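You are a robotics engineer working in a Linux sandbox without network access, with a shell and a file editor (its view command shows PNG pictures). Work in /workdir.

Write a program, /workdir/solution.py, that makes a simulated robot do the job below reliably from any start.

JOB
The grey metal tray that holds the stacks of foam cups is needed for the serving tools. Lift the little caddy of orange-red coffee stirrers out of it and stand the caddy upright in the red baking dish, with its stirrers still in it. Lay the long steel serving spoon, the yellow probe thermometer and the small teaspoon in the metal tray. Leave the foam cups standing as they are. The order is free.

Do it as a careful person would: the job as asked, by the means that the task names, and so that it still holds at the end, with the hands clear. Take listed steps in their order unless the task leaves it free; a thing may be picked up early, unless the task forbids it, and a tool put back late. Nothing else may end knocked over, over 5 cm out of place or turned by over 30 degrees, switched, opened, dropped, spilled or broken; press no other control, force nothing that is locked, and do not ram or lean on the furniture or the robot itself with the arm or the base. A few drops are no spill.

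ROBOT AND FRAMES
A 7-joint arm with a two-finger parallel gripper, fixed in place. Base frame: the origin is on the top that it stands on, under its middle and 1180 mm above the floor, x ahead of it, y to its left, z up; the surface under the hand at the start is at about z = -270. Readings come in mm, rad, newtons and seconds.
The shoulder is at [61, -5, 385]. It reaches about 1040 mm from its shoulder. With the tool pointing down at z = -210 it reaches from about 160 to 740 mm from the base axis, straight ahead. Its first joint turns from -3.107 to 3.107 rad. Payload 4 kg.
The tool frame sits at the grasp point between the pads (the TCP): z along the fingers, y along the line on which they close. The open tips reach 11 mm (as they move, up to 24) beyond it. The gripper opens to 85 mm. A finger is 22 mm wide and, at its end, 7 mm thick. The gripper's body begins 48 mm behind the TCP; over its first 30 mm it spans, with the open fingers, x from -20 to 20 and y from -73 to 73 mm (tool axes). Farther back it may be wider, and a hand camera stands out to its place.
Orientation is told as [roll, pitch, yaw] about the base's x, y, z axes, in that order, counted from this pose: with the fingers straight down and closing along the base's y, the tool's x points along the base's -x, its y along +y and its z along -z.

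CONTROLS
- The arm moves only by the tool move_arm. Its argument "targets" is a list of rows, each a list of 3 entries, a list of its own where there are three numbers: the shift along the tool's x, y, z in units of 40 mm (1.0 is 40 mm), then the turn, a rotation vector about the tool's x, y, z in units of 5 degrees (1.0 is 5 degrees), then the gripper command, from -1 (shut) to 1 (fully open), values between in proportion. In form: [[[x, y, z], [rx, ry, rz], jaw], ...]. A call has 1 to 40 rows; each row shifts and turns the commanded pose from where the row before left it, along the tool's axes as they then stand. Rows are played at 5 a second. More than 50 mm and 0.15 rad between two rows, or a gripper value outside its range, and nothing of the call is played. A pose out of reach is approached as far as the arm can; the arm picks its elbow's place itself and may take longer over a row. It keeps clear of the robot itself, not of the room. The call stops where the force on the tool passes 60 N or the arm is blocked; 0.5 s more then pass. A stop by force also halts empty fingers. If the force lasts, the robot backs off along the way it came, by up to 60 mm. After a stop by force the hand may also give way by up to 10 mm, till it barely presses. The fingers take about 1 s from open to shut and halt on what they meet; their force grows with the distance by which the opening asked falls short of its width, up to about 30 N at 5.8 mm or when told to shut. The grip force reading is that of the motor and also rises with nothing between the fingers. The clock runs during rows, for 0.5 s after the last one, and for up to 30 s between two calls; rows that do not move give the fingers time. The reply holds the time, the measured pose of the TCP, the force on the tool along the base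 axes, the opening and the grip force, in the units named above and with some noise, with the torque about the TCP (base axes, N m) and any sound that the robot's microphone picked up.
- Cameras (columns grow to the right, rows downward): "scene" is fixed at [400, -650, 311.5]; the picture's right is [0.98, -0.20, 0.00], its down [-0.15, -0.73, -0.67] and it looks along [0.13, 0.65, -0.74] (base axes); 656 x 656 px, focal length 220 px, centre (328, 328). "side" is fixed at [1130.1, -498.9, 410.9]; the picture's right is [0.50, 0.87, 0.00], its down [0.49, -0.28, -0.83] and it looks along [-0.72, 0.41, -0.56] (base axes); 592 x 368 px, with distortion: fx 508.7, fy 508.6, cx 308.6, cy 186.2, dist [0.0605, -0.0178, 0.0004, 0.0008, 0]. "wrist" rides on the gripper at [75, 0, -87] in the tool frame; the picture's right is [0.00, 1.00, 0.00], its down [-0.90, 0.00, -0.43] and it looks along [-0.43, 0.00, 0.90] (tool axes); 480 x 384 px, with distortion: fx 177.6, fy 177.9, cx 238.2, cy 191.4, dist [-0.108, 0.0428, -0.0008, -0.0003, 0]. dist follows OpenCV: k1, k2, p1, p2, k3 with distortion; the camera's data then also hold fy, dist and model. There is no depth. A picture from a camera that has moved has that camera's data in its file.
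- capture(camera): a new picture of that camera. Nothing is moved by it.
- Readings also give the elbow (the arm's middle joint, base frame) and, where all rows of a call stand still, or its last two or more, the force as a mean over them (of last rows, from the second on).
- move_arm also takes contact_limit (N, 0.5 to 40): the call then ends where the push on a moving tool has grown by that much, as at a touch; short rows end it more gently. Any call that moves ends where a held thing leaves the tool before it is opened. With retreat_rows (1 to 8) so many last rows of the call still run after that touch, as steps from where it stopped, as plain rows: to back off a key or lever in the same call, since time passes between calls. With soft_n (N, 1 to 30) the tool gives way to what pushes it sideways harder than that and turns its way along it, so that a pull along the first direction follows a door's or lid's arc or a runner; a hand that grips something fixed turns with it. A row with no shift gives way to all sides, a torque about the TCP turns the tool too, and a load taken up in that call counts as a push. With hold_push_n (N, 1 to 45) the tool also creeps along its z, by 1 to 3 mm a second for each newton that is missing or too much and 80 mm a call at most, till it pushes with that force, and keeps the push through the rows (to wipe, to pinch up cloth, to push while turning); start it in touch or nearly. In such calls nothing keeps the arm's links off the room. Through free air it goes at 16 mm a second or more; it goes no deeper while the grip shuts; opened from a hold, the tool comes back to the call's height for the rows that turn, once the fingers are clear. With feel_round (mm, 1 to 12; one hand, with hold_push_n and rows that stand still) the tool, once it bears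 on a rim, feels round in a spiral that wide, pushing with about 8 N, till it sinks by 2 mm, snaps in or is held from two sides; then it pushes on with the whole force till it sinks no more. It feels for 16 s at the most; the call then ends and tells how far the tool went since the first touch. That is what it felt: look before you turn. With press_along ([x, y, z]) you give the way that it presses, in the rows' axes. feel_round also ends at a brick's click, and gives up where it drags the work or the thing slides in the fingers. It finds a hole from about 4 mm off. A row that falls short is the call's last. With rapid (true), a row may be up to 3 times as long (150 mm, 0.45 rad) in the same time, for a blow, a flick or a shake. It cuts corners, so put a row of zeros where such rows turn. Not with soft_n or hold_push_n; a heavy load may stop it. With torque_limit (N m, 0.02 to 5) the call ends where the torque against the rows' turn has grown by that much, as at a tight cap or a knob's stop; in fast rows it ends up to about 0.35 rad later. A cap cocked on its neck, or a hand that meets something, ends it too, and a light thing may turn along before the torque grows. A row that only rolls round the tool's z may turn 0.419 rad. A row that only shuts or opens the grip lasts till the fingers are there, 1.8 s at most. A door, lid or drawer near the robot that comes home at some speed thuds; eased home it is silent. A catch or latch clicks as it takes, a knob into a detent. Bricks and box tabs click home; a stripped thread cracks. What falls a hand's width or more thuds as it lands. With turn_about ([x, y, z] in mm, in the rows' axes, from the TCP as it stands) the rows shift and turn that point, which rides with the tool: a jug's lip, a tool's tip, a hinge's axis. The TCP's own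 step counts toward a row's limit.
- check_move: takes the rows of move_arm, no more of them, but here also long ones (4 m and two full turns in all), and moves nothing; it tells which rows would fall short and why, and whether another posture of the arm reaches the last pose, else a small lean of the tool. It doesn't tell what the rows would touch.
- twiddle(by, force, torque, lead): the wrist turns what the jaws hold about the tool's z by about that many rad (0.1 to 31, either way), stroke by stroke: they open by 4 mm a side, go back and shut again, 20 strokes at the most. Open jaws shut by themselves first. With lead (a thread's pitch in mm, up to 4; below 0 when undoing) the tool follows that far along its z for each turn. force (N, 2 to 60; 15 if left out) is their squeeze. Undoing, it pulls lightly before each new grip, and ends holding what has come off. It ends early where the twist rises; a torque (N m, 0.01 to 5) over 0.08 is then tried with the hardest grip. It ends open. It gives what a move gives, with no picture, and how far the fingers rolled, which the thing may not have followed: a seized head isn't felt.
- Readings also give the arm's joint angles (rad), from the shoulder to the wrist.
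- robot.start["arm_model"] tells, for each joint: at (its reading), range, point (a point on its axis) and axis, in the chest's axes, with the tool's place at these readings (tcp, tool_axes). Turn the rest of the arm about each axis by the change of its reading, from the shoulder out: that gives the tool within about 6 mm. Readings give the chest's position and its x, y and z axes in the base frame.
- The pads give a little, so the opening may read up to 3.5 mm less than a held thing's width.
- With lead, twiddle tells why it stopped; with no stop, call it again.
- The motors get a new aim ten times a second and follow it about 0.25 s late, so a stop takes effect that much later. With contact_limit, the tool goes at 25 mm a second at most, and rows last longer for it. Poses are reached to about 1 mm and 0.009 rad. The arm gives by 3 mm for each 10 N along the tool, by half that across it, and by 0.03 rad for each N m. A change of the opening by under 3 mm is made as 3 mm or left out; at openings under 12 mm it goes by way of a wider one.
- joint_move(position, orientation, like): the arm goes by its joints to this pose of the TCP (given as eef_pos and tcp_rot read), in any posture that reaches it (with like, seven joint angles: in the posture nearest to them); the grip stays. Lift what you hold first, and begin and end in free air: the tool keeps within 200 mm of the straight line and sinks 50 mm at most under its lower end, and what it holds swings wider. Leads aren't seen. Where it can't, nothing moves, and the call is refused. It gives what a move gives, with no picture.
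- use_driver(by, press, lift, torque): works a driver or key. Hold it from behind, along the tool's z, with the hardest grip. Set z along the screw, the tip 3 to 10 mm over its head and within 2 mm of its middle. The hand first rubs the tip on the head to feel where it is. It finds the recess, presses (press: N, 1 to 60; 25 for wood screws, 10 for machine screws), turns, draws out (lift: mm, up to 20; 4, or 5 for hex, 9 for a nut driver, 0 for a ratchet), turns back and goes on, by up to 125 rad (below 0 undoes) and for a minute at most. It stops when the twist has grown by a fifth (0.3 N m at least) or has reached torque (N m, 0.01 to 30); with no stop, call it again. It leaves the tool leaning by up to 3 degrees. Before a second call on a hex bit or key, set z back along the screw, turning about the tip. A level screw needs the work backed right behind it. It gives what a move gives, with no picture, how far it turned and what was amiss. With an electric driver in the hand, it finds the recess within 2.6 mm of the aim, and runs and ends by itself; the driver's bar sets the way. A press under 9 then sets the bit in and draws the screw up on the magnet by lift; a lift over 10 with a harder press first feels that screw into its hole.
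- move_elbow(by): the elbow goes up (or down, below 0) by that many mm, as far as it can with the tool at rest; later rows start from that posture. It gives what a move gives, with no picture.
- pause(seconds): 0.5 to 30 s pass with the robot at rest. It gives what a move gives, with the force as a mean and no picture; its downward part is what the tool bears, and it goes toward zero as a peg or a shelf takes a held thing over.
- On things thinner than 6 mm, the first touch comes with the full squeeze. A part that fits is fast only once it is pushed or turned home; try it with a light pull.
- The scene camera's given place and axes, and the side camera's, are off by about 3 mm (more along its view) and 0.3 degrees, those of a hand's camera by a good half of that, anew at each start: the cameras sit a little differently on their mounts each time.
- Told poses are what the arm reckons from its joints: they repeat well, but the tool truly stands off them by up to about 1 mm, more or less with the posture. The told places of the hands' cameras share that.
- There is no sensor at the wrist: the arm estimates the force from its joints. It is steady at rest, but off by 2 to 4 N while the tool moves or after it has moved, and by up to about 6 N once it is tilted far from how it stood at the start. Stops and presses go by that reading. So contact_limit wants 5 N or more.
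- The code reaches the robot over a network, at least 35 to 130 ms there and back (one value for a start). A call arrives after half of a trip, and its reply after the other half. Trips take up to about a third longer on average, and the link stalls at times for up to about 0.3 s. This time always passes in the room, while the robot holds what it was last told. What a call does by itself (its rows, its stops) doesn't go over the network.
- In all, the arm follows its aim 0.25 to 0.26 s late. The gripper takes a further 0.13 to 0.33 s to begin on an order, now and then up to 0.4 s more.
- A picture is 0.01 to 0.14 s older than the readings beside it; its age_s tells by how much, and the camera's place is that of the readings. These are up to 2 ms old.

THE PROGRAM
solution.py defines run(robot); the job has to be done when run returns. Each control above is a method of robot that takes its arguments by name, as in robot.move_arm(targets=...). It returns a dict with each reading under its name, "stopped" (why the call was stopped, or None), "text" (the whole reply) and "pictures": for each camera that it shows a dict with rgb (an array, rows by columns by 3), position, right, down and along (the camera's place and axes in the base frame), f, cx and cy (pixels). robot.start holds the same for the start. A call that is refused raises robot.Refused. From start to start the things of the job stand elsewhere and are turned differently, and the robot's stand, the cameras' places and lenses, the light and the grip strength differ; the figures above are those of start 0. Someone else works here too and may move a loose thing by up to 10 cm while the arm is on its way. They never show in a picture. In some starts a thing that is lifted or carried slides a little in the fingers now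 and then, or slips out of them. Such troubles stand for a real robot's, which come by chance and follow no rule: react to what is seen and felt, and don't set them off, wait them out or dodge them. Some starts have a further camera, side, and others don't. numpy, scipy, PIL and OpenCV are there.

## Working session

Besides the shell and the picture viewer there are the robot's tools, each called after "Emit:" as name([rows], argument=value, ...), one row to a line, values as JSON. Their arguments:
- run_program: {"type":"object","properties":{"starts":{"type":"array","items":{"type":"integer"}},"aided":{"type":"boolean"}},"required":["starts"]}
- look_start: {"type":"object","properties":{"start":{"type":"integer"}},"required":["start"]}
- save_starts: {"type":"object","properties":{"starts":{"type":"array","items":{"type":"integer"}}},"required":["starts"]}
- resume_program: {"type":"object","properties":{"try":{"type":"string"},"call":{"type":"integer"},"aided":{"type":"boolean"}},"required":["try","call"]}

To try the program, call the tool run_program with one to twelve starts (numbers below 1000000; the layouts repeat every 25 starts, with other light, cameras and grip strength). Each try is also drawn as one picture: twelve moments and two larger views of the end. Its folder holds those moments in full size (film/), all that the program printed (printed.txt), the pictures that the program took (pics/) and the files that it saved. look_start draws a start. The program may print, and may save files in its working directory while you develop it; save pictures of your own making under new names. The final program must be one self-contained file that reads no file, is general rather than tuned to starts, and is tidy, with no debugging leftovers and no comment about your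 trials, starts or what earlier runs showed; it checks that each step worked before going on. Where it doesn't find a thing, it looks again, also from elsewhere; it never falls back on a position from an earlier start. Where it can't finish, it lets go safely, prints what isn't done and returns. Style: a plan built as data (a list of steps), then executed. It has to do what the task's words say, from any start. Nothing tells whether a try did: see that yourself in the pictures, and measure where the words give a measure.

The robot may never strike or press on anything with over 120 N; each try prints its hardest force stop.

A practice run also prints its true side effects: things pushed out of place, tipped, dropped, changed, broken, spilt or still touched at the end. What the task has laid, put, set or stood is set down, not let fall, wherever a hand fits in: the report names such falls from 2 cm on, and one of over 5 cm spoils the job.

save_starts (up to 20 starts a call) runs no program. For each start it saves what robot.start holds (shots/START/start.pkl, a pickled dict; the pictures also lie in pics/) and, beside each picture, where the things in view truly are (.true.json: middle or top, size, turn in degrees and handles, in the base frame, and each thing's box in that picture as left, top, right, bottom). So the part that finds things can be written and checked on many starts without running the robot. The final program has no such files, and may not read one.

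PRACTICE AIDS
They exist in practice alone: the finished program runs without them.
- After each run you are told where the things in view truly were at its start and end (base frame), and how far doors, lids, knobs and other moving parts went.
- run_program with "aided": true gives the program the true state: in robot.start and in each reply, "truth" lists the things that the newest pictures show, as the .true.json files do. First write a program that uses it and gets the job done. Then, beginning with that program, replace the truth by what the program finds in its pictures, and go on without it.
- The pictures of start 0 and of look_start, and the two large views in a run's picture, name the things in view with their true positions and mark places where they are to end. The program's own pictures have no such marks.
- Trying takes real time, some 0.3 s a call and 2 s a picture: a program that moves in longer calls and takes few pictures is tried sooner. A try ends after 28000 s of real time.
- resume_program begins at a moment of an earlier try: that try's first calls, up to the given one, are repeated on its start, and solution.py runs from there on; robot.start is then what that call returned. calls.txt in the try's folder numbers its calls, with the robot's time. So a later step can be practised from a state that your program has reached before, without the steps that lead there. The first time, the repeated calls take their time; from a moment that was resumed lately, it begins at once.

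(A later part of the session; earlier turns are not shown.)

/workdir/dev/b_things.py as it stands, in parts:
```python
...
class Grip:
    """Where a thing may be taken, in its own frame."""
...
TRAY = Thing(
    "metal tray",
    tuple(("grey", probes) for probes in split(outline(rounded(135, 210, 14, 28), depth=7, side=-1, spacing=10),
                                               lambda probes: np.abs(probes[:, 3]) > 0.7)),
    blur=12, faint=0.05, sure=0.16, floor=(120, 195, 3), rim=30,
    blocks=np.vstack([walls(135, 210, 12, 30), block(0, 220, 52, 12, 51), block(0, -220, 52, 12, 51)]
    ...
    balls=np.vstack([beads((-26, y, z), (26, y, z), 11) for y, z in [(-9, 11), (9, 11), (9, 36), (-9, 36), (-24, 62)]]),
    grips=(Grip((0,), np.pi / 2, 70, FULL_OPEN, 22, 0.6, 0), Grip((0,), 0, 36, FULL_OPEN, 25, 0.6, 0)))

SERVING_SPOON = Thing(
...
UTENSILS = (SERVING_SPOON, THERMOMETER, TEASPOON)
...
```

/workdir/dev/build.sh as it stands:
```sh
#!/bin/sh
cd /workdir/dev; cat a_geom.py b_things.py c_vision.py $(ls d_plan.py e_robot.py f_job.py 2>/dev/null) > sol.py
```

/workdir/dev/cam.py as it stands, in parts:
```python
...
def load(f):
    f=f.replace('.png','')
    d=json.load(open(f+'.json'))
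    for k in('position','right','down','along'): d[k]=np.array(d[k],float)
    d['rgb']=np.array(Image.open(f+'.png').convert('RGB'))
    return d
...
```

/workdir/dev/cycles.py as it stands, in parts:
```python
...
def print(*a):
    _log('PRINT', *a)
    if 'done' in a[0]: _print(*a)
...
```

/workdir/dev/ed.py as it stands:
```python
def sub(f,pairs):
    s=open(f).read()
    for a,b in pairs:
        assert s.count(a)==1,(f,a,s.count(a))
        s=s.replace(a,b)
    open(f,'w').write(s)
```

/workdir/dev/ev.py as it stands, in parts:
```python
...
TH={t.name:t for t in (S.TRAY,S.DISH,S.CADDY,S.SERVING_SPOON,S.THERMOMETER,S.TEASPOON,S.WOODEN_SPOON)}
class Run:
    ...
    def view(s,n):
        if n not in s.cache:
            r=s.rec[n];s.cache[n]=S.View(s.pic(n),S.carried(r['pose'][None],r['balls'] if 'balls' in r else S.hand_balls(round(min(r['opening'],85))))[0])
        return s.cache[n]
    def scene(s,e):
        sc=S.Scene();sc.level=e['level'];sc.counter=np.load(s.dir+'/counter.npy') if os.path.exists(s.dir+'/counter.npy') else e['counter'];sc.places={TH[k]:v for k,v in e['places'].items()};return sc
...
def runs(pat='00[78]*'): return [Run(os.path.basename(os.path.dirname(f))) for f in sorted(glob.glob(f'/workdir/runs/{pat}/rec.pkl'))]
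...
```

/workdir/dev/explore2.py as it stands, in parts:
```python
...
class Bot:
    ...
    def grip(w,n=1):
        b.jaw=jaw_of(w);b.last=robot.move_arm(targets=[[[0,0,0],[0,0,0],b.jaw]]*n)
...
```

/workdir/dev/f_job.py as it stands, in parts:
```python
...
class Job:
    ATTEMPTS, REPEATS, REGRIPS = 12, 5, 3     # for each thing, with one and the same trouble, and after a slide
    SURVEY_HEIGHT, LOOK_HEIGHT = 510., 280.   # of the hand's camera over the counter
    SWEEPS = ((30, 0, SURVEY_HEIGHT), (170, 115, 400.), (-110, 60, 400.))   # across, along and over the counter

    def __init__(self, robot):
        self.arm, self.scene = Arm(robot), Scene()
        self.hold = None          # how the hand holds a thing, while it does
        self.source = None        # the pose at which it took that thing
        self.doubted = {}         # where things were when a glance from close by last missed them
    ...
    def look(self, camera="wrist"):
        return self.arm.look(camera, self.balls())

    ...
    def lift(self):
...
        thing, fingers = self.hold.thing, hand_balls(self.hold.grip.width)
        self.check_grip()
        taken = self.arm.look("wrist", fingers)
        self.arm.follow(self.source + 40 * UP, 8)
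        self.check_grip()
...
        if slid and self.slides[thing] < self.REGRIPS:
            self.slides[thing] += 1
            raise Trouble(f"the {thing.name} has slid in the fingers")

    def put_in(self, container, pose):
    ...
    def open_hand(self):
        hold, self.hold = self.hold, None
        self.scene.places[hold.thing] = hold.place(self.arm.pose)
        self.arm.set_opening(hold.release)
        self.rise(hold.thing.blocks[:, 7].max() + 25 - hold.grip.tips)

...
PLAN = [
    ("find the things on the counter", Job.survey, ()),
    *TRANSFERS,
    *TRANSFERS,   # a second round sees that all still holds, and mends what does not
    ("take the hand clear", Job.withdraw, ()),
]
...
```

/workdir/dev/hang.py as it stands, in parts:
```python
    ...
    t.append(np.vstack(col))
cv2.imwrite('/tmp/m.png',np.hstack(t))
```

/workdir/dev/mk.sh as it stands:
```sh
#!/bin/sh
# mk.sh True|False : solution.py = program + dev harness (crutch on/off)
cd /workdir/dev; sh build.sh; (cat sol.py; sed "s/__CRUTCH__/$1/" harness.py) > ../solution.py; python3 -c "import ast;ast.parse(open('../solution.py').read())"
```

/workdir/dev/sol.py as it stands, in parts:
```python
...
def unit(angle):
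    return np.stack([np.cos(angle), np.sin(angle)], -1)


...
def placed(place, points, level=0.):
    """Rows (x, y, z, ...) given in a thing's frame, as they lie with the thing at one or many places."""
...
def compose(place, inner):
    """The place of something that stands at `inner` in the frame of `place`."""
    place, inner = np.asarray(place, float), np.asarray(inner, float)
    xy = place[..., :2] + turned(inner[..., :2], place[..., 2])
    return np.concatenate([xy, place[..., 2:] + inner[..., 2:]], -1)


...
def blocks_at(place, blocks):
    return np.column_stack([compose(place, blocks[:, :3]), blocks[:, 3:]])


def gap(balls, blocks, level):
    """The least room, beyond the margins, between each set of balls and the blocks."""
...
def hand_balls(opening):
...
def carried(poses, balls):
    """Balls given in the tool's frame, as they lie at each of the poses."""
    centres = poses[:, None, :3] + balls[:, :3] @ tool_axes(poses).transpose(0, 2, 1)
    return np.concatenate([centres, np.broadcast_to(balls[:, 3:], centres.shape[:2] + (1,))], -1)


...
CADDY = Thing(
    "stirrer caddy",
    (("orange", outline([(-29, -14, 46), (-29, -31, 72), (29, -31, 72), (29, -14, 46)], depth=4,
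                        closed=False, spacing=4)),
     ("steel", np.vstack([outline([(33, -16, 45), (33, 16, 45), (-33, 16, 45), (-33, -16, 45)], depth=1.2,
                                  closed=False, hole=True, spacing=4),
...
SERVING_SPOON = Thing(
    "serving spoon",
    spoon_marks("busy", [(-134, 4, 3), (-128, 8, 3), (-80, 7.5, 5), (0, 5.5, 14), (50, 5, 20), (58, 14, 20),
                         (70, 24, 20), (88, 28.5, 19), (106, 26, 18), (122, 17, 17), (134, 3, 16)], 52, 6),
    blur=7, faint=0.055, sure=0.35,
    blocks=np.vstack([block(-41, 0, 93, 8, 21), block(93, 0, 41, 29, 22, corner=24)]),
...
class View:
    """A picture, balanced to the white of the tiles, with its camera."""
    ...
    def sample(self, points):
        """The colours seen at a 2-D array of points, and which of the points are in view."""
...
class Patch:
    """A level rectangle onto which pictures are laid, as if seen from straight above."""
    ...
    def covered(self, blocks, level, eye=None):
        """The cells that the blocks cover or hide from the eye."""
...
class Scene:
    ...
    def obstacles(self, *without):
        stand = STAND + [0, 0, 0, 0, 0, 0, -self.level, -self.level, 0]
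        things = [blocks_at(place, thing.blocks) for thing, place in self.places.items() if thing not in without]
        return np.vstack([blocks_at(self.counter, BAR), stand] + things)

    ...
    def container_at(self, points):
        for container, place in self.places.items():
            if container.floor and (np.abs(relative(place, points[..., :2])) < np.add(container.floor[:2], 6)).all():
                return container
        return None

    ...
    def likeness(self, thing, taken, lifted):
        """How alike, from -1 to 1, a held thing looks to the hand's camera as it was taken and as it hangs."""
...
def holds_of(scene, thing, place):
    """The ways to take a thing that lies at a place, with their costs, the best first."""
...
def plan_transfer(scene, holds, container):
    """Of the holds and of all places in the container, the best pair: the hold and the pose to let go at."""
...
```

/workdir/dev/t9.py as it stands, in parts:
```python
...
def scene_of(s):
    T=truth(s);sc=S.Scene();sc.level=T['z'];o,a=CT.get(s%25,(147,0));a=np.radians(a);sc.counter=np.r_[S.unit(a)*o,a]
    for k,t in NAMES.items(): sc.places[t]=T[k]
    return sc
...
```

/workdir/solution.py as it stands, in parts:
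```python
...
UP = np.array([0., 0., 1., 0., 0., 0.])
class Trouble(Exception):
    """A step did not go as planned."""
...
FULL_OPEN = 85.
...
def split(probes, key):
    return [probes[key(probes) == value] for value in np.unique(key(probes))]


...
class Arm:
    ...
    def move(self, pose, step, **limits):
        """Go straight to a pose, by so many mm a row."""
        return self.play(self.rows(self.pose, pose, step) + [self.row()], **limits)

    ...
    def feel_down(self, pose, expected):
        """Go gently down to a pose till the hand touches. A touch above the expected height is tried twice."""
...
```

```bash
cd /workdir && cp final_v2.py solution.py; cat > dev/like.py <<'E'
import pickle,glob,sys,re,numpy as np,collections
good=collections.defaultdict(list)
for d in sorted(glob.glob('/workdir/runs/%s_*'%sys.argv[1])):
    rec={r['n']:r for r in pickle.load(open(d+'/rec.pkl','rb'))[0]}; P=collections.Counter()
    for l in open(d+'/log.txt'):
        if 'PRINT' in l: P[l.split('PRINT ')[1].strip()[:70]]+=1
        m=re.match(r'\[(\d+) \d+s\] likeness (.*) (\S+) tz',l)
        if m:
            n,name,v=int(m[1]),m[2],float(m[3]); b=rec[n]; a=rec[max(k for k in rec if k<n)]
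            dz=b['tz'][name][0]-a['tz'][name][0]-(b['pose'][2]-a['pose'][2]); t=(a['tz'][name][1],b['tz'][name][1])
            if abs(dz)>2.5 or abs(t[0]-t[1])>4 or not v>0.5: print(d[-8:],n,name,'flip',b['hold'][1][3]>2,'like',v,'dz %.0f'%dz,'tilt',t)
            else: good[name].append(v)
    print(d[-8:],dict(P))
for k,v in good.items(): print(k,len(v),np.percentile(v,[0,10,50]))
E
python3 dev/like.py 038
```

```text
start153 149 stirrer caddy flip False like 0.85 dz -7 tilt (0, 2)
start153 {'serving spoon: stopped in row 7: the held thing left the tool; the com': 1, 'probe thermometer: stopped in row 7: the held thing left the tool; the': 1, 'probe thermometer: the held thing left the tool; the commanded pose is': 1, 'probe thermometer: stopped in row 5: the held thing left the tool; the': 1, 'teaspoon: stopped in row 6: the held thing left the tool; the commande': 1, 'The job is done.': 1}
start159 268 stirrer caddy flip True like 0.05 dz -4 tilt (0, 2)
start159 330 serving spoon flip True like 0.41 dz -5 tilt (0, 12)
start159 482 serving spoon flip True like 0.31 dz -11 tilt (1, 14)
start159 853 probe thermometer flip True like 0.61 dz 1 tilt (0, 5)
start159 {'stirrer caddy: the stirrer caddy has slid in the fingers': 1, 'serving spoon: the serving spoon does not show where it was': 1, 'teaspoon: stopped in row 6: the held thing left the tool; the commande': 2, 'The job is done.': 1}
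start257 78 stirrer caddy flip True like -0.1 dz -17 tilt (0, 2)
start257 111 stirrer caddy flip True like -0.15 dz -6 tilt (0, 1)
start257 {'stirrer caddy: the stirrer caddy has slid in the fingers': 2, 'probe thermometer: stopped in row 6: the held thing left the tool; the': 1, 'teaspoon: stopped in row 7: the held thing left the tool; the commande': 1, 'The job is done.': 1}
start701 158 serving spoon flip False like 0.49 dz -0 tilt (0, 0)
start701 179 serving spoon flip False like 0.41 dz -0 tilt (1, 2)
start701 199 serving spoon flip False like 0.5 dz -0 tilt (1, 1)
start701 239 serving spoon flip False like 0.49 dz -1 tilt (1, 0)
start701 279 serving spoon flip False like 0.47 dz -0 tilt (0, 0)
start701 299 serving spoon flip False like 0.38 dz 0 tilt (0, 0)
start701 319 serving spoon flip False like 0.43 dz 0 tilt (1, 1)
start701 339 serving spoon flip False like 0.41 dz 0 tilt (1, 1)
start701 359 serving spoon flip False like 0.47 dz 0 tilt (0, 0)
start701 379 serving spoon flip False like 0.44 dz -0 tilt (2, 2)
start701 399 serving spoon flip False like 0.42 dz 0 tilt (1, 1)
start701 419 serving spoon flip False like 0.43 dz -1 tilt (2, 1)
start701 439 serving spoon flip False like 0.43 dz -0 tilt (2, 2)
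start701 493 probe thermometer flip True like 0.48 dz 0 tilt (0, 1)
start701 864 teaspoon flip True like 0.51 dz 0 tilt (10, 15)
start701 908 teaspoon flip True like 0.3 dz -3 tilt (12, 4)
start701 1018 teaspoon flip True like 0.45 dz 0 tilt (18, 17)
start701 {'stirrer caddy: the hand has no room to bring the stirrer caddy into th': 76, 'probe thermometer: stopped in row 7: the held thing left the tool; the': 1, 'teaspoon: the teaspoon has slid in the fingers': 1, 'teaspoon: stopped in row 5: the held thing left the tool; the commande': 1, 'teaspoon: stopped in row 6: the held thing left the tool; the commande': 1, 'teaspoon: the held thing left the tool; the commanded pose is now the ': 1, 'Not done: stand the stirrer caddy in the baking dish (the stirrer cadd': 1}
start866 122 stirrer caddy flip True like 0.06 dz -4 tilt (0, 1)
start866 245 stirrer caddy flip True like 0.08 dz -8 tilt (0, 3)
start866 298 stirrer caddy flip True like 0.05 dz -6 tilt (0, 0)
start866 1260 teaspoon flip False like 0.6 dz 0 tilt (13, 19)
start866 {'stirrer caddy: the stirrer caddy has slid in the fingers': 3, 'stirrer caddy: stopped in row 6: the held thing left the tool; the com': 1, 'serving spoon: stopped in row 7: the held thing left the tool; the com': 1, 'probe thermometer: stopped in row 6: the held thing left the tool; the': 1, 'teaspoon: the fingers do not hold the teaspoon': 1, 'teaspoon: stopped in row 6: the held thing left the tool; the commande': 1, 'The job is done.': 1}
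stirrer caddy 63 [0.57  0.682 0.83 ]
serving spoon 60 [0.51  0.668 0.87 ]
probe thermometer 74 [0.54 0.64 0.8 ]
teaspoon 73 [0.53  0.622 0.78 ]
```

```bash
cd /workdir/dev && grep -n "caddy" ../runs/038_start701/log.txt | head -40 | cut -c1-130; python3 - <<'E'
from ev import *
from sol import *
R=Run('038_start701'); e=[e for e in R.ev if e['thing']=='stirrer caddy'][-1]; sc=R.scene(e)
print(sc.level,sc.counter,{t.name:p.round(2) for t,p in sc.places.items()})
for dy in (0,-3,-6,-9):
    p=sc.places[CADDY]+[0,dy,0]
    H=holds_of(sc,CADDY,p); print(dy,len(H),[(round(c),h.inner.round(2).tolist()) for c,h in H[:2]])
E
```

```text
23:[23 33s] search stirrer caddy 7 r 0.35 score 0.35 err (5.4 1.2 -0.3) tz (27.0, 0) 2.4s 
31:[27 66s] update stirrer caddy 1 r 0.53 score 0.53 err (3.0 -0.7 -0.3) tz (27.0, 0) 0.4s 
34:[30 70s] still_there stirrer caddy 1 r 1.00 score 0.55 err (2.5 -1.1 -0.3) tz (27.0, 0) 0.0s 
39:[36 80s] likeness stirrer caddy 0.78 tz (66.0, 0)
40:[36 80s] pick_up stirrer caddy (0 2 40)(4.71 0.20 0.00)
47:[43 92s] update stirrer caddy 1 r 0.56 score 0.56 err (2.5 -0.3 -0.3) tz (27.0, 0) 0.5s 
50:[46 96s] still_there stirrer caddy 1 r 1.00 score 0.36 err (2.5 -0.8 -0.3) tz (27.0, 0) 0.0s 
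55:[52 105s] likeness stirrer caddy 0.77 tz (66.0, 0)
56:[52 105s] pick_up stirrer caddy (0 2 40)(4.71 0.20 0.00)
63:[59 117s] update stirrer caddy 1 r 0.53 score 0.53 err (2.6 -0.2 -1.0) tz (27.0, 0) 0.4s 
66:[62 121s] still_there stirrer caddy 1 r 1.00 score 0.54 err (3.1 -0.7 -1.0) tz (27.0, 0) 0.0s 
71:[68 131s] likeness stirrer caddy 0.71 tz (65.0, 1)
72:[68 131s] pick_up stirrer caddy (0 2 40)(4.71 0.20 0.00)
79:[75 142s] update stirrer caddy 1 r 0.51 score 0.51 err (2.3 -0.2 0.0) tz (27.0, 0) 0.4s 
82:[78 146s] still_there stirrer caddy 1 r 1.00 score 0.48 err (3.0 -0.7 0.0) tz (27.0, 0) 0.1s 
87:[84 156s] likeness stirrer caddy 0.75 tz (66.0, 0)
88:[84 156s] pick_up stirrer caddy (0 2 40)(4.71 0.20 0.00)
95:[91 167s] update stirrer caddy 1 r 0.53 score 0.53 err (3.0 0.1 0.7) tz (27.0, 0) 0.5s 
96:[91 167s] PRINT stirrer caddy: the hand has no room to bring the stirrer caddy into the baking dish
98:[93 169s] update stirrer caddy 1 r 0.53 score 0.53 err (3.0 -0.4 -0.7) tz (27.0, 0) 0.5s 
99:[93 169s] PRINT stirrer caddy: the hand has no room to bring the stirrer caddy into the baking dish
109:[106 195s] update stirrer caddy 1 r 0.51 score 0.51 err (3.2 -0.4 -0.7) tz (27.0, 0) 0.4s 
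110:[106 195s] PRINT stirrer caddy: the hand has no room to bring the stirrer caddy into the baking dish
111:[107 195s] update stirrer caddy 1 r 0.51 score 0.51 err (3.2 -0.4 -0.7) tz (27.0, 0) 0.4s 
112:[107 195s] PRINT stirrer caddy: the hand has no room to bring the stirrer caddy into the baking dish
113:[108 195s] update stirrer caddy 1 r 0.51 score 0.51 err (3.2 -0.4 0.0) tz (27.0, 0) 0.5s 
114:[108 195s] PRINT stirrer caddy: the hand has no room to bring the stirrer caddy into the baking dish
115:[109 195s] update stirrer caddy 1 r 0.52 score 0.52 err (3.2 -0.4 0.0) tz (27.0, 0) 0.5s 
116:[109 195s] PRINT stirrer caddy: the hand has no room to bring the stirrer caddy into the baking dish
117:[110 195s] update stirrer caddy 1 r 0.52 score 0.52 err (3.2 -0.4 0.0) tz (27.0, 0) 0.5s 
118:[110 195s] PRINT stirrer caddy: the hand has no room to bring the stirrer caddy into the baking dish
119:[111 195s] update stirrer caddy 1 r 0.52 score 0.52 err (3.2 -0.4 0.0) tz (27.0, 0) 0.4s 
120:[111 195s] PRINT stirrer caddy: the hand has no room to bring the stirrer caddy into the baking dish
121:[112 195s] update stirrer caddy 1 r 0.51 score 0.51 err (3.3 -0.4 -0.0) tz (27.0, 0) 0.5s 
122:[112 195s] PRINT stirrer caddy: the hand has no room to bring the stirrer caddy into the baking dish
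123:[113 195s] update stirrer caddy 1 r 0.51 score 0.51 err (3.3 -0.4 0.0) tz (27.0, 0) 0.5s 
124:[113 195s] PRINT stirrer caddy: the hand has no room to bring the stirrer caddy into the baking dish
125:[114 195s] update stirrer caddy 1 r 0.51 score 0.51 err (3.3 -0.4 0.0) tz (27.0, 0) 0.5s 
126:[114 195s] PRINT stirrer caddy: the hand has no room to bring the stirrer caddy into the baking dish
127:[115 195s] update stirrer caddy 1 r 0.51 score 0.51 err (3.3 -0.4 -0.7) tz (27.0, 0) 0.5s 
-0.7078501790106841 [ 498.6        -201.9           1.57079633] {'baking dish': array([493.6 , 180.1 ,   1.64]), 'metal tray': array([845.8 , -60.4 ,   1.59]), 'stirrer caddy': array([806.53,  14.4 ,   1.57]), 'probe thermometer': array([767.72, -22.87,   2.85]), 'wooden spoon': array([1149.4 ,  221.8 ,    3.14]), 'serving spoon': array([ 7.9228e+02, -8.6020e+01, -3.1000e-01]), 'teaspoon': array([ 737.59, -113.02,    2.87])}
0 0 []
-3 6 [(49, [0.0, 2.05, 40.2, 4.71, 0.2, 0.0]), (51, [0.0, 3.06, 40.86, 4.71, 0.3, 0.0])]
-6 6 [(38, [0.0, 2.05, 40.2, 4.71, 0.2, 0.0]), (39, [0.0, 3.06, 40.86, 4.71, 0.3, 0.0])]
-9 6 [(27, [0.0, 2.05, 40.2, 4.71, 0.2, 0.0]), (28, [0.0, 3.06, 40.86, 4.71, 0.3, 0.0])]
```

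```bash
cd /workdir/dev && grep -n "PRINT stirrer" ../runs/038_start866/log.txt | cut -c1-100; rm -f /tmp/m.png; python3 - <<'E'
from ev import *
import cv2,re
R=Run('038_start866')
n=[int(l[1:l.index(' ')]) for l in open(R.dir+'/log.txt') if 'PRINT stirrer' in l and 'left the' in l][0]
ks=sorted(R.rec); i=[j for j,k in enumerate(ks) if k>n][0]
sel=ks[i-3:i+4]+[ks[-1]]
t=[]
for k in sel:
    im=cv2.resize(cv2.imread(R.rec[k]['file'])[20:320,90:390],(450,450)); cv2.putText(im,str(k),(4,20),0,.7,(255,255,0),2); t.append(im)
cv2.imwrite('/tmp/m.png',np.vstack([np.hstack(t[:4]),np.hstack(t[4:])]));print(n)
E
```

```text
122:[122 205s] PRINT stirrer caddy: the stirrer caddy has slid in the fingers
245:[245 394s] PRINT stirrer caddy: the stirrer caddy has slid in the fingers
291:[298 483s] PRINT stirrer caddy: the stirrer caddy has slid in the fingers
308:[315 511s] PRINT stirrer caddy: stopped in row 6: the held thing left the tool; the commanded po
315
```

View /tmp/m.png

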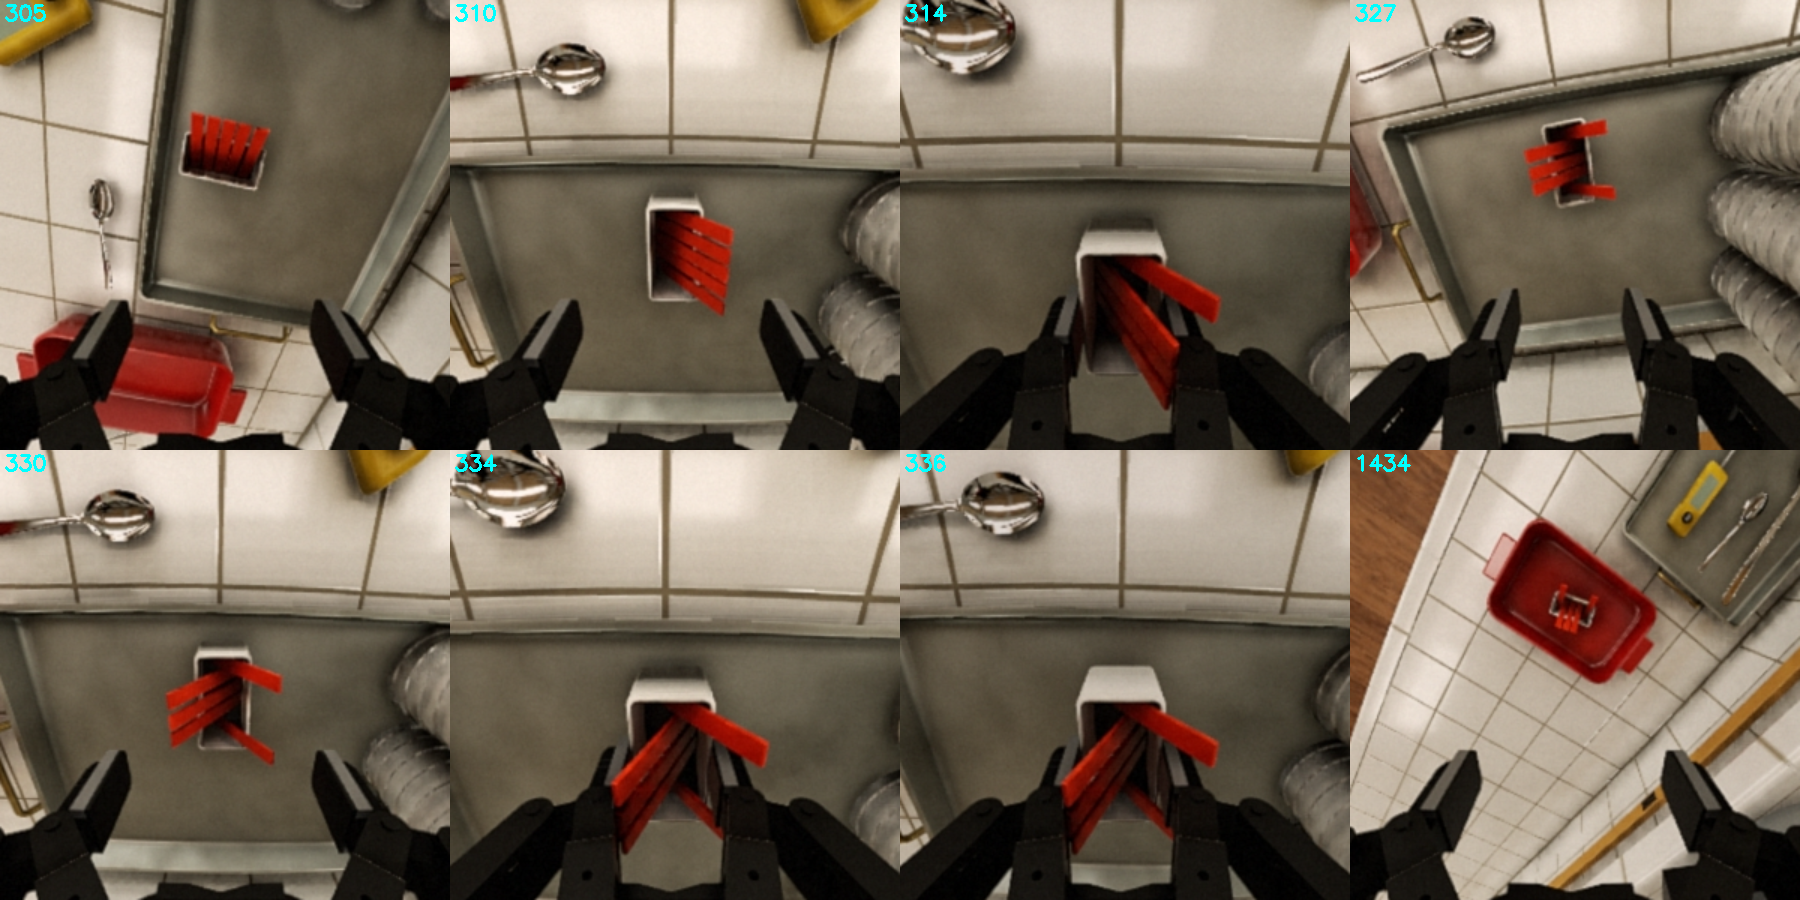

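```bash
cd /workdir/dev && cat t14.py; cat t9.py | head -30; nproc
```

```text
from t9 import *
for s in range(25):
    sc=scene_of(s);line=f'{s:2d}'
    for th,co in ((S.CADDY,S.DISH),(S.SERVING_SPOON,S.TRAY),(S.THERMOMETER,S.TRAY),(S.TEASPOON,S.TRAY)):
      line+=' |'
      for k in range(5):
        P=S.plan_transfer(sc,S.holds_of(sc,th,sc.places[th]),co)
        if P: break
        sc.places[th]=S.plan_pull(sc,th)[2]
      hold,pose=P;g=S.hand_at(sc.places[th],sc.foot(th),hold.inner)+40*S.UP;goal=pose+(co.rim+22-co.floor[2])*S.UP
      n=len(th.balls);new=hold.balls;old=new[:-n]
      for balls in (old,new):
        try:
          r=S.plan_route(sc,g,goal,balls,S.hazards(sc,th),3);pts=np.vstack([g,r]);path=np.vstack([S.between(a,b,5,.05) for a,b in zip(pts,pts[1:])])
          line+=' h%3.0f r%3.0f'%(path[:,2].max()-hold.inner[2]-sc.level,S.gap(S.carried(path,old[-n:]),sc.obstacles(th),sc.level).min())
        except S.Trouble: line+=' NOROUTE'
      sc.places[th]=hold.place(pose)
    print(line,flush=True)
# offline planner test with true places
import sol as S;from data import *
import time,sys
NAMES={'caddy':S.CADDY,'tray':S.TRAY,'dish':S.DISH,'spoon':S.SERVING_SPOON,'thermometer':S.THERMOMETER,'teaspoon':S.TEASPOON}
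CT={1:(-204,90),4:(-204,90),10:(-206,135),21:(-206,135),16:(147,45),20:(147,45)}
def scene_of(s):
    T=truth(s);sc=S.Scene();sc.level=T['z'];o,a=CT.get(s%25,(147,0));a=np.radians(a);sc.counter=np.r_[S.unit(a)*o,a]
    for k,t in NAMES.items(): sc.places[t]=T[k]
    return sc
if __name__=='__main__':
  for s in map(int,sys.argv[1:]) if sys.argv[1:] else range(25):
    sc=scene_of(s);line=f'{s:2d}';t0=time.time()
    for th,co in ((S.CADDY,S.DISH),(S.SERVING_SPOON,S.TRAY),(S.THERMOMETER,S.TRAY),(S.TEASPOON,S.TRAY)):
      line+=' |'
      for k in range(5):
        H=S.holds_of(sc,th,sc.places[th]);P=S.plan_transfer(sc,H,co)
        if P: break
        try: h,e,m=S.plan_pull(sc,th)
        except S.Trouble: line+=' NOPULL(%d)'%len(H);break
        line+=' pull%.1f'%h[4];sc.places[th]=m
      if not P: line+=' FAIL';continue
      hold,pose=P;g=S.hand_at(sc.places[th],sc.foot(th),hold.inner)
      try: r=S.plan_route(sc,g,pose+50*S.UP,hold.balls,S.hazards(sc,th),3);rs='v%d z%.0f'%(len(r)-3,r[0][2]-sc.level)
      except S.Trouble: rs='NOROUTE'
      sc.places[th]=hold.place(pose);q=S.relative(sc.places[co],sc.places[th][:2])
      line+=' %s f%d l%.1f r%.2f>(%.0f,%.0f,%.0f) %s'%(th.grips.index(hold.grip),hold.inner[3]>2,hold.inner[4],hold.inner[5],*q,np.degrees(S.wrap(sc.places[th][2]-sc.places[co][2])),rs)
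    print(line,'%.0fs'%(time.time()-t0),flush=True)
2
```

```bash
cd /workdir/dev && cat > t15.py <<'E'
# which caddy grip is used when the caddy stands elsewhere in the tray
from t9 import *
import collections,dataclasses
G=S.Grip;q=np.pi/2
sets={'old':S.CADDY.grips,
      'high':(G((0,),q,70,85.,22,.6,0),G((0,),q,70,85.,27,.6,0),G((0,),0,36,85.,25,.6,0)),
      'high+lean':(G((0,),q,70,85.,22,.6,0),G((0,),q,70,85.,27,.9,.15),G((0,),0,36,85.,25,.9,.15))}
rng=np.random.default_rng(0);out=collections.defaultdict(collections.Counter)
for s in range(25):
    sc=scene_of(s);home=sc.places[S.CADDY].copy()
    cases=[('wall%d'%d,S.compose(home,(d,0,0))) for d in (0,8,14)]
    while len(cases)<7:
        p=home+np.r_[rng.uniform(30,100)*S.unit(rng.uniform(0,7)),rng.uniform(-.5,.5)]
        if sc.container_at(S.placed(p,S.CADDY.balls)) is S.TRAY and S.gap(S.placed(p,S.CADDY.balls,sc.level+3),sc.obstacles(S.CADDY),sc.level)>0: cases.append(('moved',p))
    for kind,p in cases:
        sc.places[S.CADDY]=p
        for k,g in sets.items():
            object.__setattr__(S.CADDY,'grips',g)
            P=S.plan_transfer(sc,S.holds_of(sc,S.CADDY,p),S.DISH)
            out[kind,k]['none' if not P else 'narrow' if P[0].grip.width<50 else 'tips%d'%P[0].grip.tips]+=1
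for k in sorted(out): print(k,dict(out[k]))
E
time python3 t15.py
```

```text
('moved', 'high') {'tips22': 94, 'tips27': 6}
('moved', 'high+lean') {'tips22': 94, 'tips27': 6}
('moved', 'old') {'tips22': 93, 'narrow': 4, 'none': 3}
('wall0', 'high') {'tips22': 25}
('wall0', 'high+lean') {'tips22': 25}
('wall0', 'old') {'tips22': 25}
('wall14', 'high') {'tips27': 22, 'narrow': 3}
('wall14', 'high+lean') {'tips27': 24, 'narrow': 1}
('wall14', 'old') {'narrow': 21, 'none': 4}
('wall8', 'high') {'tips27': 23, 'narrow': 2}
('wall8', 'high+lean') {'tips27': 24, 'narrow': 1}
('wall8', 'old') {'narrow': 21, 'none': 4}
real	0m26.082s
user	0m25.978s
sys	0m0.268s
```

```bash
cd /workdir/dev && cat > hang3.py <<'E'
from ev import *
from sol import *
import re,cv2
D=[]
for r in pickle.load(open('/workdir/runs/036_start866/rec.pkl','rb')):
    A,B=[View(s['pic'],carried(s['pose'][None],hand_balls(11))[0]) for s in r['shots'][:2]]; ta,tb=r['shots'][0]['truth'],r['shots'][1]['truth']
    d=tb['centre'][2]-ta['centre'][2]-40
    if d>-30: D.append(('036',SERVING_SPOON,np.r_[ta['centre'][:2],np.radians(ta['yaw'])],-270,A,B,d<-4 or tb['tilt']-ta['tilt']>9))
for R in runs('03[78]*'):
    for l in open(R.dir+'/log.txt'):
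        m=re.match(r'\[(\d+) \d+s\] likeness (.*) (\S+) tz',l)
        if m and m[2]=='serving spoon':
            n=int(m[1]); k=max(k for k in R.rec if k<n); a,b=R.rec[k],R.rec[n]; name=m[2]
            e=[e for e in R.ev if e['thing']==name and max(e['views'])<n][-1]
            dz=b['tz'][name][0]-a['tz'][name][0]-(b['pose'][2]-a['pose'][2])
            D.append((R.name[-3:],TH[name],e['places'][name],e['level'],R.view(k),R.view(n),dz<-4))
def like(thing,place,foot,A,B,s1,s2,cell,mode):
    patch=Patch(place,thing.radius,cell,foot+thing.height); part=patch.covered(blocks_at(place,thing.blocks),foot,A.place); det=[]
    for v in (A,B):
        rgb,seen=v.sample(patch.points+v.place-A.place); part&=seen; x=np.log(rgb+.15)
        G=lambda x,s:cv2.GaussianBlur(x,(0,0),s/cell)
        if mode=='dog': det.append(G(x,s1)-G(x,s2))
        else:
            g=G(x,s1); g=np.hypot(cv2.Scharr(g,-1,1,0),cv2.Scharr(g,-1,0,1)).max(-1); det.append(g-G(g,s2))
    return np.corrcoef([d[part].ravel() for d in det])[0,1]
for p in ((1,5,1,'dog'),(.5,2,.5,'dog'),(.4,1.2,.5,'dog'),(1,2,1,'dog'),(.5,2,.5,'grad'),(.5,4,.5,'grad'),(.8,3,.5,'grad')):
    v=np.array([like(*d[1:6],*p) for d in D]); bad=np.array([d[6] for d in D])
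    print(p,'slid',v[bad].round(2),'held',np.percentile(v[~bad],[0,5,15,50]).round(2),(~bad).sum())
E
python3 hang3.py
```

```text
(1, 5, 1, 'dog') slid [ 0.05 -0.03  0.02 -0.05  0.41  0.31] held [0.38 0.43 0.66 0.89] 132
(0.5, 2, 0.5, 'dog') slid [-0.12  0.01 -0.14 -0.04  0.24  0.14] held [0.2  0.32 0.43 0.72] 132
(0.4, 1.2, 0.5, 'dog') slid [-0.07  0.02 -0.11  0.01  0.16  0.01] held [-0.    0.16  0.31  0.58] 132
(1, 2, 1, 'dog') slid [-0.15  0.02 -0.16 -0.08  0.29  0.21] held [0.24 0.34 0.49 0.79] 132
(0.5, 2, 0.5, 'grad') slid [-0.07 -0.01  0.05 -0.03  0.28  0.08] held [-0.04  0.1   0.23  0.5 ] 132
(0.5, 4, 0.5, 'grad') slid [-0.06 -0.01  0.03 -0.03  0.38  0.22] held [0.16 0.24 0.35 0.59] 132
(0.8, 3, 0.5, 'grad') slid [-0.08 -0.01  0.01  0.02  0.39  0.23] held [0.14 0.23 0.35 0.64] 132
```

```bash
cd /workdir/dev && python3 - <<'E'
from ed import sub
sub('b_things.py',[('''    grips=(Grip((0,), np.pi / 2, 70, FULL_OPEN, 22, 0.6, 0), Grip((0,), 0, 36, FULL_OPEN, 25, 0.6, 0)))
''','''    grips=(Grip((0,), np.pi / 2, 70, FULL_OPEN, 22, 0.6, 0), Grip((0,), np.pi / 2, 70, FULL_OPEN, 28, 0.9, 0),
           Grip((0,), 0, 36, FULL_OPEN, 25, 0.6, 0)))
''')])
sub('f_job.py',[('''        """Lift what the fingers hold, and see that it has not slid or tipped in them."""
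''','''        """Lift what the fingers hold. A utensil that slides or tips in them is to be taken anew."""
'''),
('''        slid = self.scene.likeness(thing, taken, self.arm.look("wrist", fingers)) < 0.3
        if slid and self.slides[thing] < self.REGRIPS:
            self.slides[thing] += 1
            raise Trouble(f"the {thing.name} has slid in the fingers")
''','''        if thing in UTENSILS and self.slides[thing] < self.REGRIPS:
            if self.scene.likeness(thing, taken, self.arm.look("wrist", fingers)) < 0.5:
                self.slides[thing] += 1
                raise Trouble(f"the {thing.name} seems to have slid in the fingers")
'''),('12, 5, 3 ','12, 5, 2 ')])
E
sh build.sh; sed -i "s/^sets=.*/sets={'new':S.CADDY.grips};_={'x':0,/" t15.py; python3 t15.py
cat > wall.py <<'E'

# ======================= DEV: stand the caddy against the tray's wall first =======================
_put, _count = Job.put_in, Counter()
def put_in(self, container, pose):
    th = self.hold.thing; _count[th] += 1
    if th is CADDY and _count[th] == 1:
        shift = unit(self.scene.places[TRAY][2]) * __D__
        p = self.source + np.r_[shift, 0, 0, 0, 0]
        self.arm.move(p + 40 * UP, 8); self.arm.feel_down(p - 16 * UP, p[2] + 5); self.open_hand()
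        return
    return _put(self, container, pose)
Job.put_in = put_in
PLAN[:] = PLAN[:2]
E
sh mk.sh False; sed 's/__D__/11/' wall.py >> ../solution.py
```

```text
('moved', 'new') {'tips22': 94, 'tips28': 6}
('wall0', 'new') {'tips22': 25}
('wall14', 'new') {'tips28': 22, 'narrow': 3}
('wall8', 'new') {'tips28': 23, 'narrow': 2}
```

Emit:
run_program(starts=[701,866,146,153], aided=true)

```text
start 701: the program ran to its end; ended at 131 s after 66 calls; force stops 0; side effects: none; picture: runs/039_start701/film.png
truly, at the start (base frame, mm): stirrer caddy middle [803.0, 3.0, 27.0], turned 91.0 degrees; dish top [492.0, 179.0, 5.0], turned -86.0 degrees; serving spoon middle [291.0, -78.0, 11.0], turned -116.0 degrees; galvanised cup tray top [843.0, -64.0, 3.0], turned 91.0 degrees; probe thermometer middle [827.0, 293.0, 10.0], turned 114.0 degrees; teaspoon middle [684.0, 269.0, 7.0], turned -80.0 degrees; dotted succulent pot middle [801.0, -330.0, 370.0], turned 103.0 degrees
truly, at the end (base frame, mm): stirrer caddy middle [494.0, 180.0, 28.0], turned 94.0 degrees; dish top [492.0, 179.0, 5.0], turned -86.0 degrees; serving spoon middle [291.0, -78.0, 11.0], turned -116.0 degrees; galvanised cup tray top [843.0, -64.0, 3.0], turned 91.0 degrees; probe thermometer middle [827.0, 293.0, 10.0], turned 114.0 degrees; teaspoon middle [684.0, 269.0, 7.0], turned -80.0 degrees; coffee stirrer middle [502.0, 181.0, 43.0], turned 94.0 degrees; coffee stirrer middle [503.0, 169.0, 43.0], turned 94.0 degrees; coffee stirrer middle [501.0, 193.0, 43.0], turned 94.0 degrees; coffee stirrer middle [504.0, 157.0, 43.0], turned 94.0 degrees; coffee stirrer middle [500.0, 205.0, 43.0], turned 94.0 degrees; baking dish middle [492.0, 179.0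, 29.0], turned -86.0 degrees; tea towel drawer middle [412.0, 176.0, -168.0], slid to 0.0 (shut 0.0, open 400.0); probe thermometer on button middle [791.0, 375.0, 28.0], slid to -0.0 (shut 0.0, open 4.0)
truly, parts that move: probe thermometer on button slides from 0 (shut) to 4 (open) mm: -0 at the start, -0 to -0 on the way, -0 at the end; tea towel drawer slides from 0 (shut) to 400 (open) mm: 0 at the start, 0 to 0 on the way, 0 at the end
[66] The job is done.
bad 0 calls 66 sim 131 cpu 46

start 866: the program ran to its end; ended at 158 s after 90 calls; force stops 0; side effects: none; picture: runs/039_start866/film.png
truly, at the start (base frame, mm): stirrer caddy middle [546.0, 6.0, -243.0], turned 45.0 degrees; dish top [368.0, 269.0, -265.0], turned 45.0 degrees; serving spoon middle [261.0, 433.0, -259.0], turned 71.0 degrees; galvanised cup tray top [525.0, -69.0, -267.0], turned 45.0 degrees; probe thermometer middle [741.0, 146.0, -260.0], turned -102.0 degrees; teaspoon middle [544.0, 175.0, -263.0], turned -41.0 degrees; baking dish middle [368.0, 269.0, -241.0], turned 45.0 degrees
truly, at the end (base frame, mm): stirrer caddy middle [365.0, 272.0, -242.0], turned 61.0 degrees; dish top [368.0, 269.0, -265.0], turned 45.0 degrees; serving spoon middle [261.0, 433.0, -259.0], turned 71.0 degrees; galvanised cup tray top [525.0, -69.0, -267.0], turned 45.0 degrees; probe thermometer middle [741.0, 146.0, -260.0], turned -102.0 degrees; teaspoon middle [544.0, 175.0, -263.0], turned -41.0 degrees; coffee stirrer middle [366.0, 257.0, -227.0], turned 61.0 degrees; coffee stirrer middle [360.0, 246.0, -227.0], turned 61.0 degrees; coffee stirrer middle [372.0, 267.0, -227.0], turned 61.0 degrees; coffee stirrer middle [378.0, 278.0, -227.0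], turned 61.0 degrees; coffee stirrer middle [384.0, 288.0, -227.0], turned 61.0 degrees; baking dish middle [368.0, 269.0, -241.0], turned 45.0 degrees; tea towel drawer middle [345.0, 398.0, -438.0], slid to 0.0 (shut 0.0, open 400.0); galvanised cup tray middle [525.0, -69.0, -245.0], turned 45.0 degrees
truly, parts that move: probe thermometer on button slides from 0 (shut) to 4 (open) mm: -0 at the start, -0 to -0 on the way, -0 at the end; tea towel drawer slides from 0 (shut) to 400 (open) mm: 0 at the start, 0 to 0 on the way, 0 at the end
[90] The job is done.
bad 0 calls 90 sim 158 cpu 59

start 146: the program ran to its end; ended at 125 s after 72 calls; force stops 0; side effects: none; picture: runs/039_start146/film.png
truly, at the start (base frame, mm): stirrer caddy middle [560.0, 616.0, 27.0], turned 135.0 degrees; dish top [123.0, 451.0, 5.0], turned 22.0 degrees; serving spoon middle [309.0, 121.0, 11.0], turned 61.0 degrees; galvanised cup tray top [635.0, 595.0, 3.0], turned 135.0 degrees; probe thermometer middle [237.0, 652.0, 10.0], turned -38.0 degrees; teaspoon middle [458.0, 704.0, 7.0], turned -163.0 degrees; baking dish middle [123.0, 451.0, 29.0], turned 22.0 degrees; probe thermometer on button middle [307.0, 596.0, 28.0], slid to -0.0 (shut 0.0, open 4.0)
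truly, at the end (base frame, mm): stirrer caddy middle [121.0, 451.0, 28.0], turned 172.0 degrees; dish top [123.0, 451.0, 5.0], turned 22.0 degrees; serving spoon middle [309.0, 121.0, 11.0], turned 61.0 degrees; galvanised cup tray top [632.0, 598.0, 3.0], turned 135.0 degrees; probe thermometer middle [237.0, 652.0, 10.0], turned -38.0 degrees; teaspoon middle [458.0, 704.0, 7.0], turned -163.0 degrees; coffee stirrer middle [122.0, 460.0, 43.0], turned 172.0 degrees; coffee stirrer middle [110.0, 462.0, 43.0], turned 172.0 degrees; coffee stirrer middle [134.0, 458.0, 43.0], turned 172.0 degrees; coffee stirrer middle [99.0, 463.0, 43.0], turned 172.0 degrees; coffee stirrer middle [146.0, 457.0, 43.0], turned 172.0 degrees; baking dish middle [123.0, 451.0, 29.0], turned 22.0 degrees; probe thermometer on button middle [307.0, 596.0, 28.0], slid to -0.0 (shut 0.0, open 4.0); tea towel drawer middle [167.0, 416.0, -168.0], slid to 0.0 (shut 0.0, open 400.0)
truly, parts that move: probe thermometer on button slides from 0 (shut) to 4 (open) mm: -0 at the start, -0 to -0 on the way, -0 at the end; tea towel drawer slides from 0 (shut) to 400 (open) mm: 0 at the start, 0 to 0 on the way, 0 at the end
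[66] The job is done.
bad 2 calls 66 sim 124 cpu 47

start 153: the program ran to its end; ended at 167 s after 94 calls; force stops 0; side effects: none; picture: runs/039_start153/film.png
truly, at the start (base frame, mm): stirrer caddy middle [390.0, -331.0, -243.0], turned 0.0 degrees; dish top [592.0, 3.0, -265.0], turned -2.0 degrees; serving spoon middle [491.0, 351.0, -259.0], turned 33.0 degrees; galvanised cup tray top [322.0, -370.0, -267.0], turned 0.0 degrees; probe thermometer middle [628.0, -487.0, -260.0], turned 90.0 degrees; teaspoon middle [592.0, -296.0, -263.0], turned 58.0 degrees; coffee stirrer middle [414.0, -340.0, -228.0], turned 0.0 degrees; coffee stirrer middle [402.0, -340.0, -228.0], turned 0.0 degrees; baking dish middle [592.0, 3.0, -241.0], turned -2.0 degrees; coffee stirrer middle [390.0, -340.0, -228.0], turned 0.0 degrees; foam cup middle [408.0, -505.0, -106.0], turned 0.0 degrees; foam cup middle [323.0, -505.0, -24.0], turned 0.0 degrees; coffee stirrer middle [378.0, -340.0, -228.0], turned 0.0 degrees; coffee stirrer middle [366.0, -340.0, -228.0], turned 0.0 degrees; foam cup middle [323.0, -505.0, -40.0], turned 0.0 degrees; foam cup middle [408.0, -505.0, -122.0], turned 0.0 degrees
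truly, at the end (base frame, mm): stirrer caddy middle [594.0, 8.0, -242.0], turned 28.0 degrees; dish top [592.0, 3.0, -265.0], turned -2.0 degrees; serving spoon middle [491.0, 351.0, -259.0], turned 33.0 degrees; galvanised cup tray top [322.0, -370.0, -267.0], turned 0.0 degrees; probe thermometer middle [628.0, -487.0, -260.0], turned 90.0 degrees; teaspoon middle [592.0, -296.0, -263.0], turned 58.0 degrees; coffee stirrer middle [587.0, -5.0, -227.0], turned 28.0 degrees; coffee stirrer middle [598.0, 1.0, -227.0], turned 28.0 degrees; coffee stirrer middle [577.0, -11.0, -227.0], turned 28.0 degrees; coffee stirrer middle [609.0, 6.0, -227.0], turned 28.0 degrees; coffee stirrer middle [619.0, 12.0, -227.0], turned 28.0 degrees; baking dish middle [592.0, 3.0, -241.0], turned -2.0 degrees; tea towel drawer middle [526.0, 87.0, -438.0], slid to 0.0 (shut 0.0, open 400.0)
truly, parts that move: probe thermometer on button slides from 0 (shut) to 4 (open) mm: -0 at the start, -0 to -0 on the way, -0 at the end; tea towel drawer slides from 0 (shut) to 400 (open) mm: 0 at the start, 0 to 0 on the way, 0 at the end
[94] The job is done.
bad 0 calls 94 sim 167 cpu 61
```

```bash
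cd /workdir && cp final_v2.py solution.py; for d in runs/039_*; do echo == $d; grep -h "pick_up\|PRINT\|update stirrer\|stopped in" $d/log.txt | cut -c1-130; done
```

```text
== runs/039_start146
[25 61s] update stirrer caddy 1 r 0.46 score 0.46 err (2.6 1.5 -0.5) tz (27.0, 0) 0.5s 
[33 75s] pick_up stirrer caddy (0 3 41)(4.71 0.30 0.00)
[35 79s] move 15 6 (546 622 38)(0.78 0.30 0.00) w 69.9 F (2 -1 0) q (0.9 1.4 0.0 0.6 0.0 0.8 -0.2) stopped in row 12: the force on
[40 86s] update stirrer caddy 1 r 0.45 score 0.45 err (0.9 1.1 0.5) tz (27.0, 0) 0.5s 
[48 98s] pick_up stirrer caddy (0 4 47)(4.71 0.40 0.00)
[58 116s] move 24 6 (121 448 49)(1.44 0.41 0.00) w 69.9 F (1 -1 0) q (1.4 0.9 0.0 2.2 0.0 -0.4 -0.0) stopped in row 21: the force 
[64 124s] update stirrer caddy 1 r 0.39 score 0.39 err (1.7 0.2 0.6) tz (28.0, 0) 0.5s 
[66 124s] PRINT The job is done.
== runs/039_start153
[51 100s] update stirrer caddy 1 r 0.56 score 0.56 err (0.4 3.1 0.1) tz (-243.0, 0) 0.5s 
[62 120s] pick_up stirrer caddy (-0 -1 39)(4.71 -0.10 0.00)
[64 124s] move 15 6 (401 -329 -223)(-1.56 -0.10 0.00) w 70.1 F (0 -1 1) q (-0.9 1.6 -0.1 1.3 -0.0 0.3 -0.7) stopped in row 11: the
[69 131s] update stirrer caddy 1 r 0.51 score 0.51 err (0.8 1.0 0.8) tz (-243.0, 0) 0.4s 
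[77 144s] pick_up stirrer caddy (-0 -1 45)(4.71 -0.10 0.00)
[86 159s] move 24 6 (595 5 -210)(-1.08 -0.10 -0.00) w 70.1 F (3 -0 1) q (-0.1 1.6 -0.1 1.1 -0.1 0.5 -0.9) stopped in row 19: the f
[87 160s] move 14 6 (595 5 -210)(-1.08 -0.10 -0.00) w 70.1 F (2 -0 0) q (-0.1 1.6 -0.1 1.1 -0.1 0.5 -0.9) stopped in row 4: the fo
[92 167s] update stirrer caddy 1 r 0.44 score 0.44 err (1.0 -0.2 0.0) tz (-242.0, 0) 0.5s 
[94 167s] PRINT The job is done.
== runs/039_start701
[27 67s] update stirrer caddy 1 r 0.52 score 0.52 err (2.8 -0.4 0.0) tz (27.0, 0) 0.5s 
[35 81s] pick_up stirrer caddy (0 2 40)(4.71 0.20 0.00)
[37 86s] move 16 6 (801 17 48)(0.02 0.20 -0.00) w 69.9 F (-1 -0 2) q (0.0 1.3 0.0 0.8 -0.0 0.9 0.0) stopped in row 13: the force o
[42 93s] update stirrer caddy 1 r 0.53 score 0.53 err (2.6 -0.5 -0.3) tz (27.0, 0) 0.5s 
[50 107s] pick_up stirrer caddy (0 2 46)(4.71 0.20 0.00)
[58 122s] move 24 6 (493 180 60)(0.07 0.20 0.00) w 69.9 F (-0 -2 2) q (0.5 0.8 0.1 2.0 -0.0 0.1 -0.3) stopped in row 19: the force
[59 123s] move 12 6 (492 180 60)(0.07 0.20 -0.00) w 69.9 F (-1 -2 1) q (0.5 0.8 0.1 2.0 -0.0 0.1 -0.3) stopped in row 4: the force
[64 131s] update stirrer caddy 1 r 0.49 score 0.49 err (3.0 -0.2 0.2) tz (28.0, 0) 0.4s 
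[66 131s] PRINT The job is done.
== runs/039_start866
[49 95s] update stirrer caddy 1 r 0.57 score 0.57 err (-1.1 1.5 0.2) tz (-243.0, 0) 0.5s 
[60 114s] pick_up stirrer caddy (-0 -1 39)(4.71 -0.10 0.00)
[62 118s] move 15 6 (553 13 -224)(-0.78 -0.10 0.00) w 70.0 F (0 -0 0) q (-0.0 1.6 -0.0 1.3 -0.1 0.4 -0.7) stopped in row 12: the f
[67 125s] update stirrer caddy 1 r 0.51 score 0.51 err (1.0 1.6 0.2) tz (-243.0, 0) 0.5s 
[75 138s] pick_up stirrer caddy (-0 -1 45)(4.71 -0.10 0.00)
[82 150s] move 24 6 (367 270 -206)(-0.52 -0.10 -0.00) w 70.0 F (0 -2 0) q (0.6 1.5 -0.1 1.6 -0.2 0.0 -0.9) stopped in row 19: the 
[83 151s] move 14 6 (367 270 -206)(-0.52 -0.10 -0.00) w 70.0 F (0 -0 2) q (0.6 1.5 -0.1 1.6 -0.2 0.0 -0.9) stopped in row 3: the f
[88 158s] update stirrer caddy 1 r 0.44 score 0.44 err (0.7 1.8 -0.8) tz (-242.0, 0) 0.5s 
[90 158s] PRINT The job is done.
```

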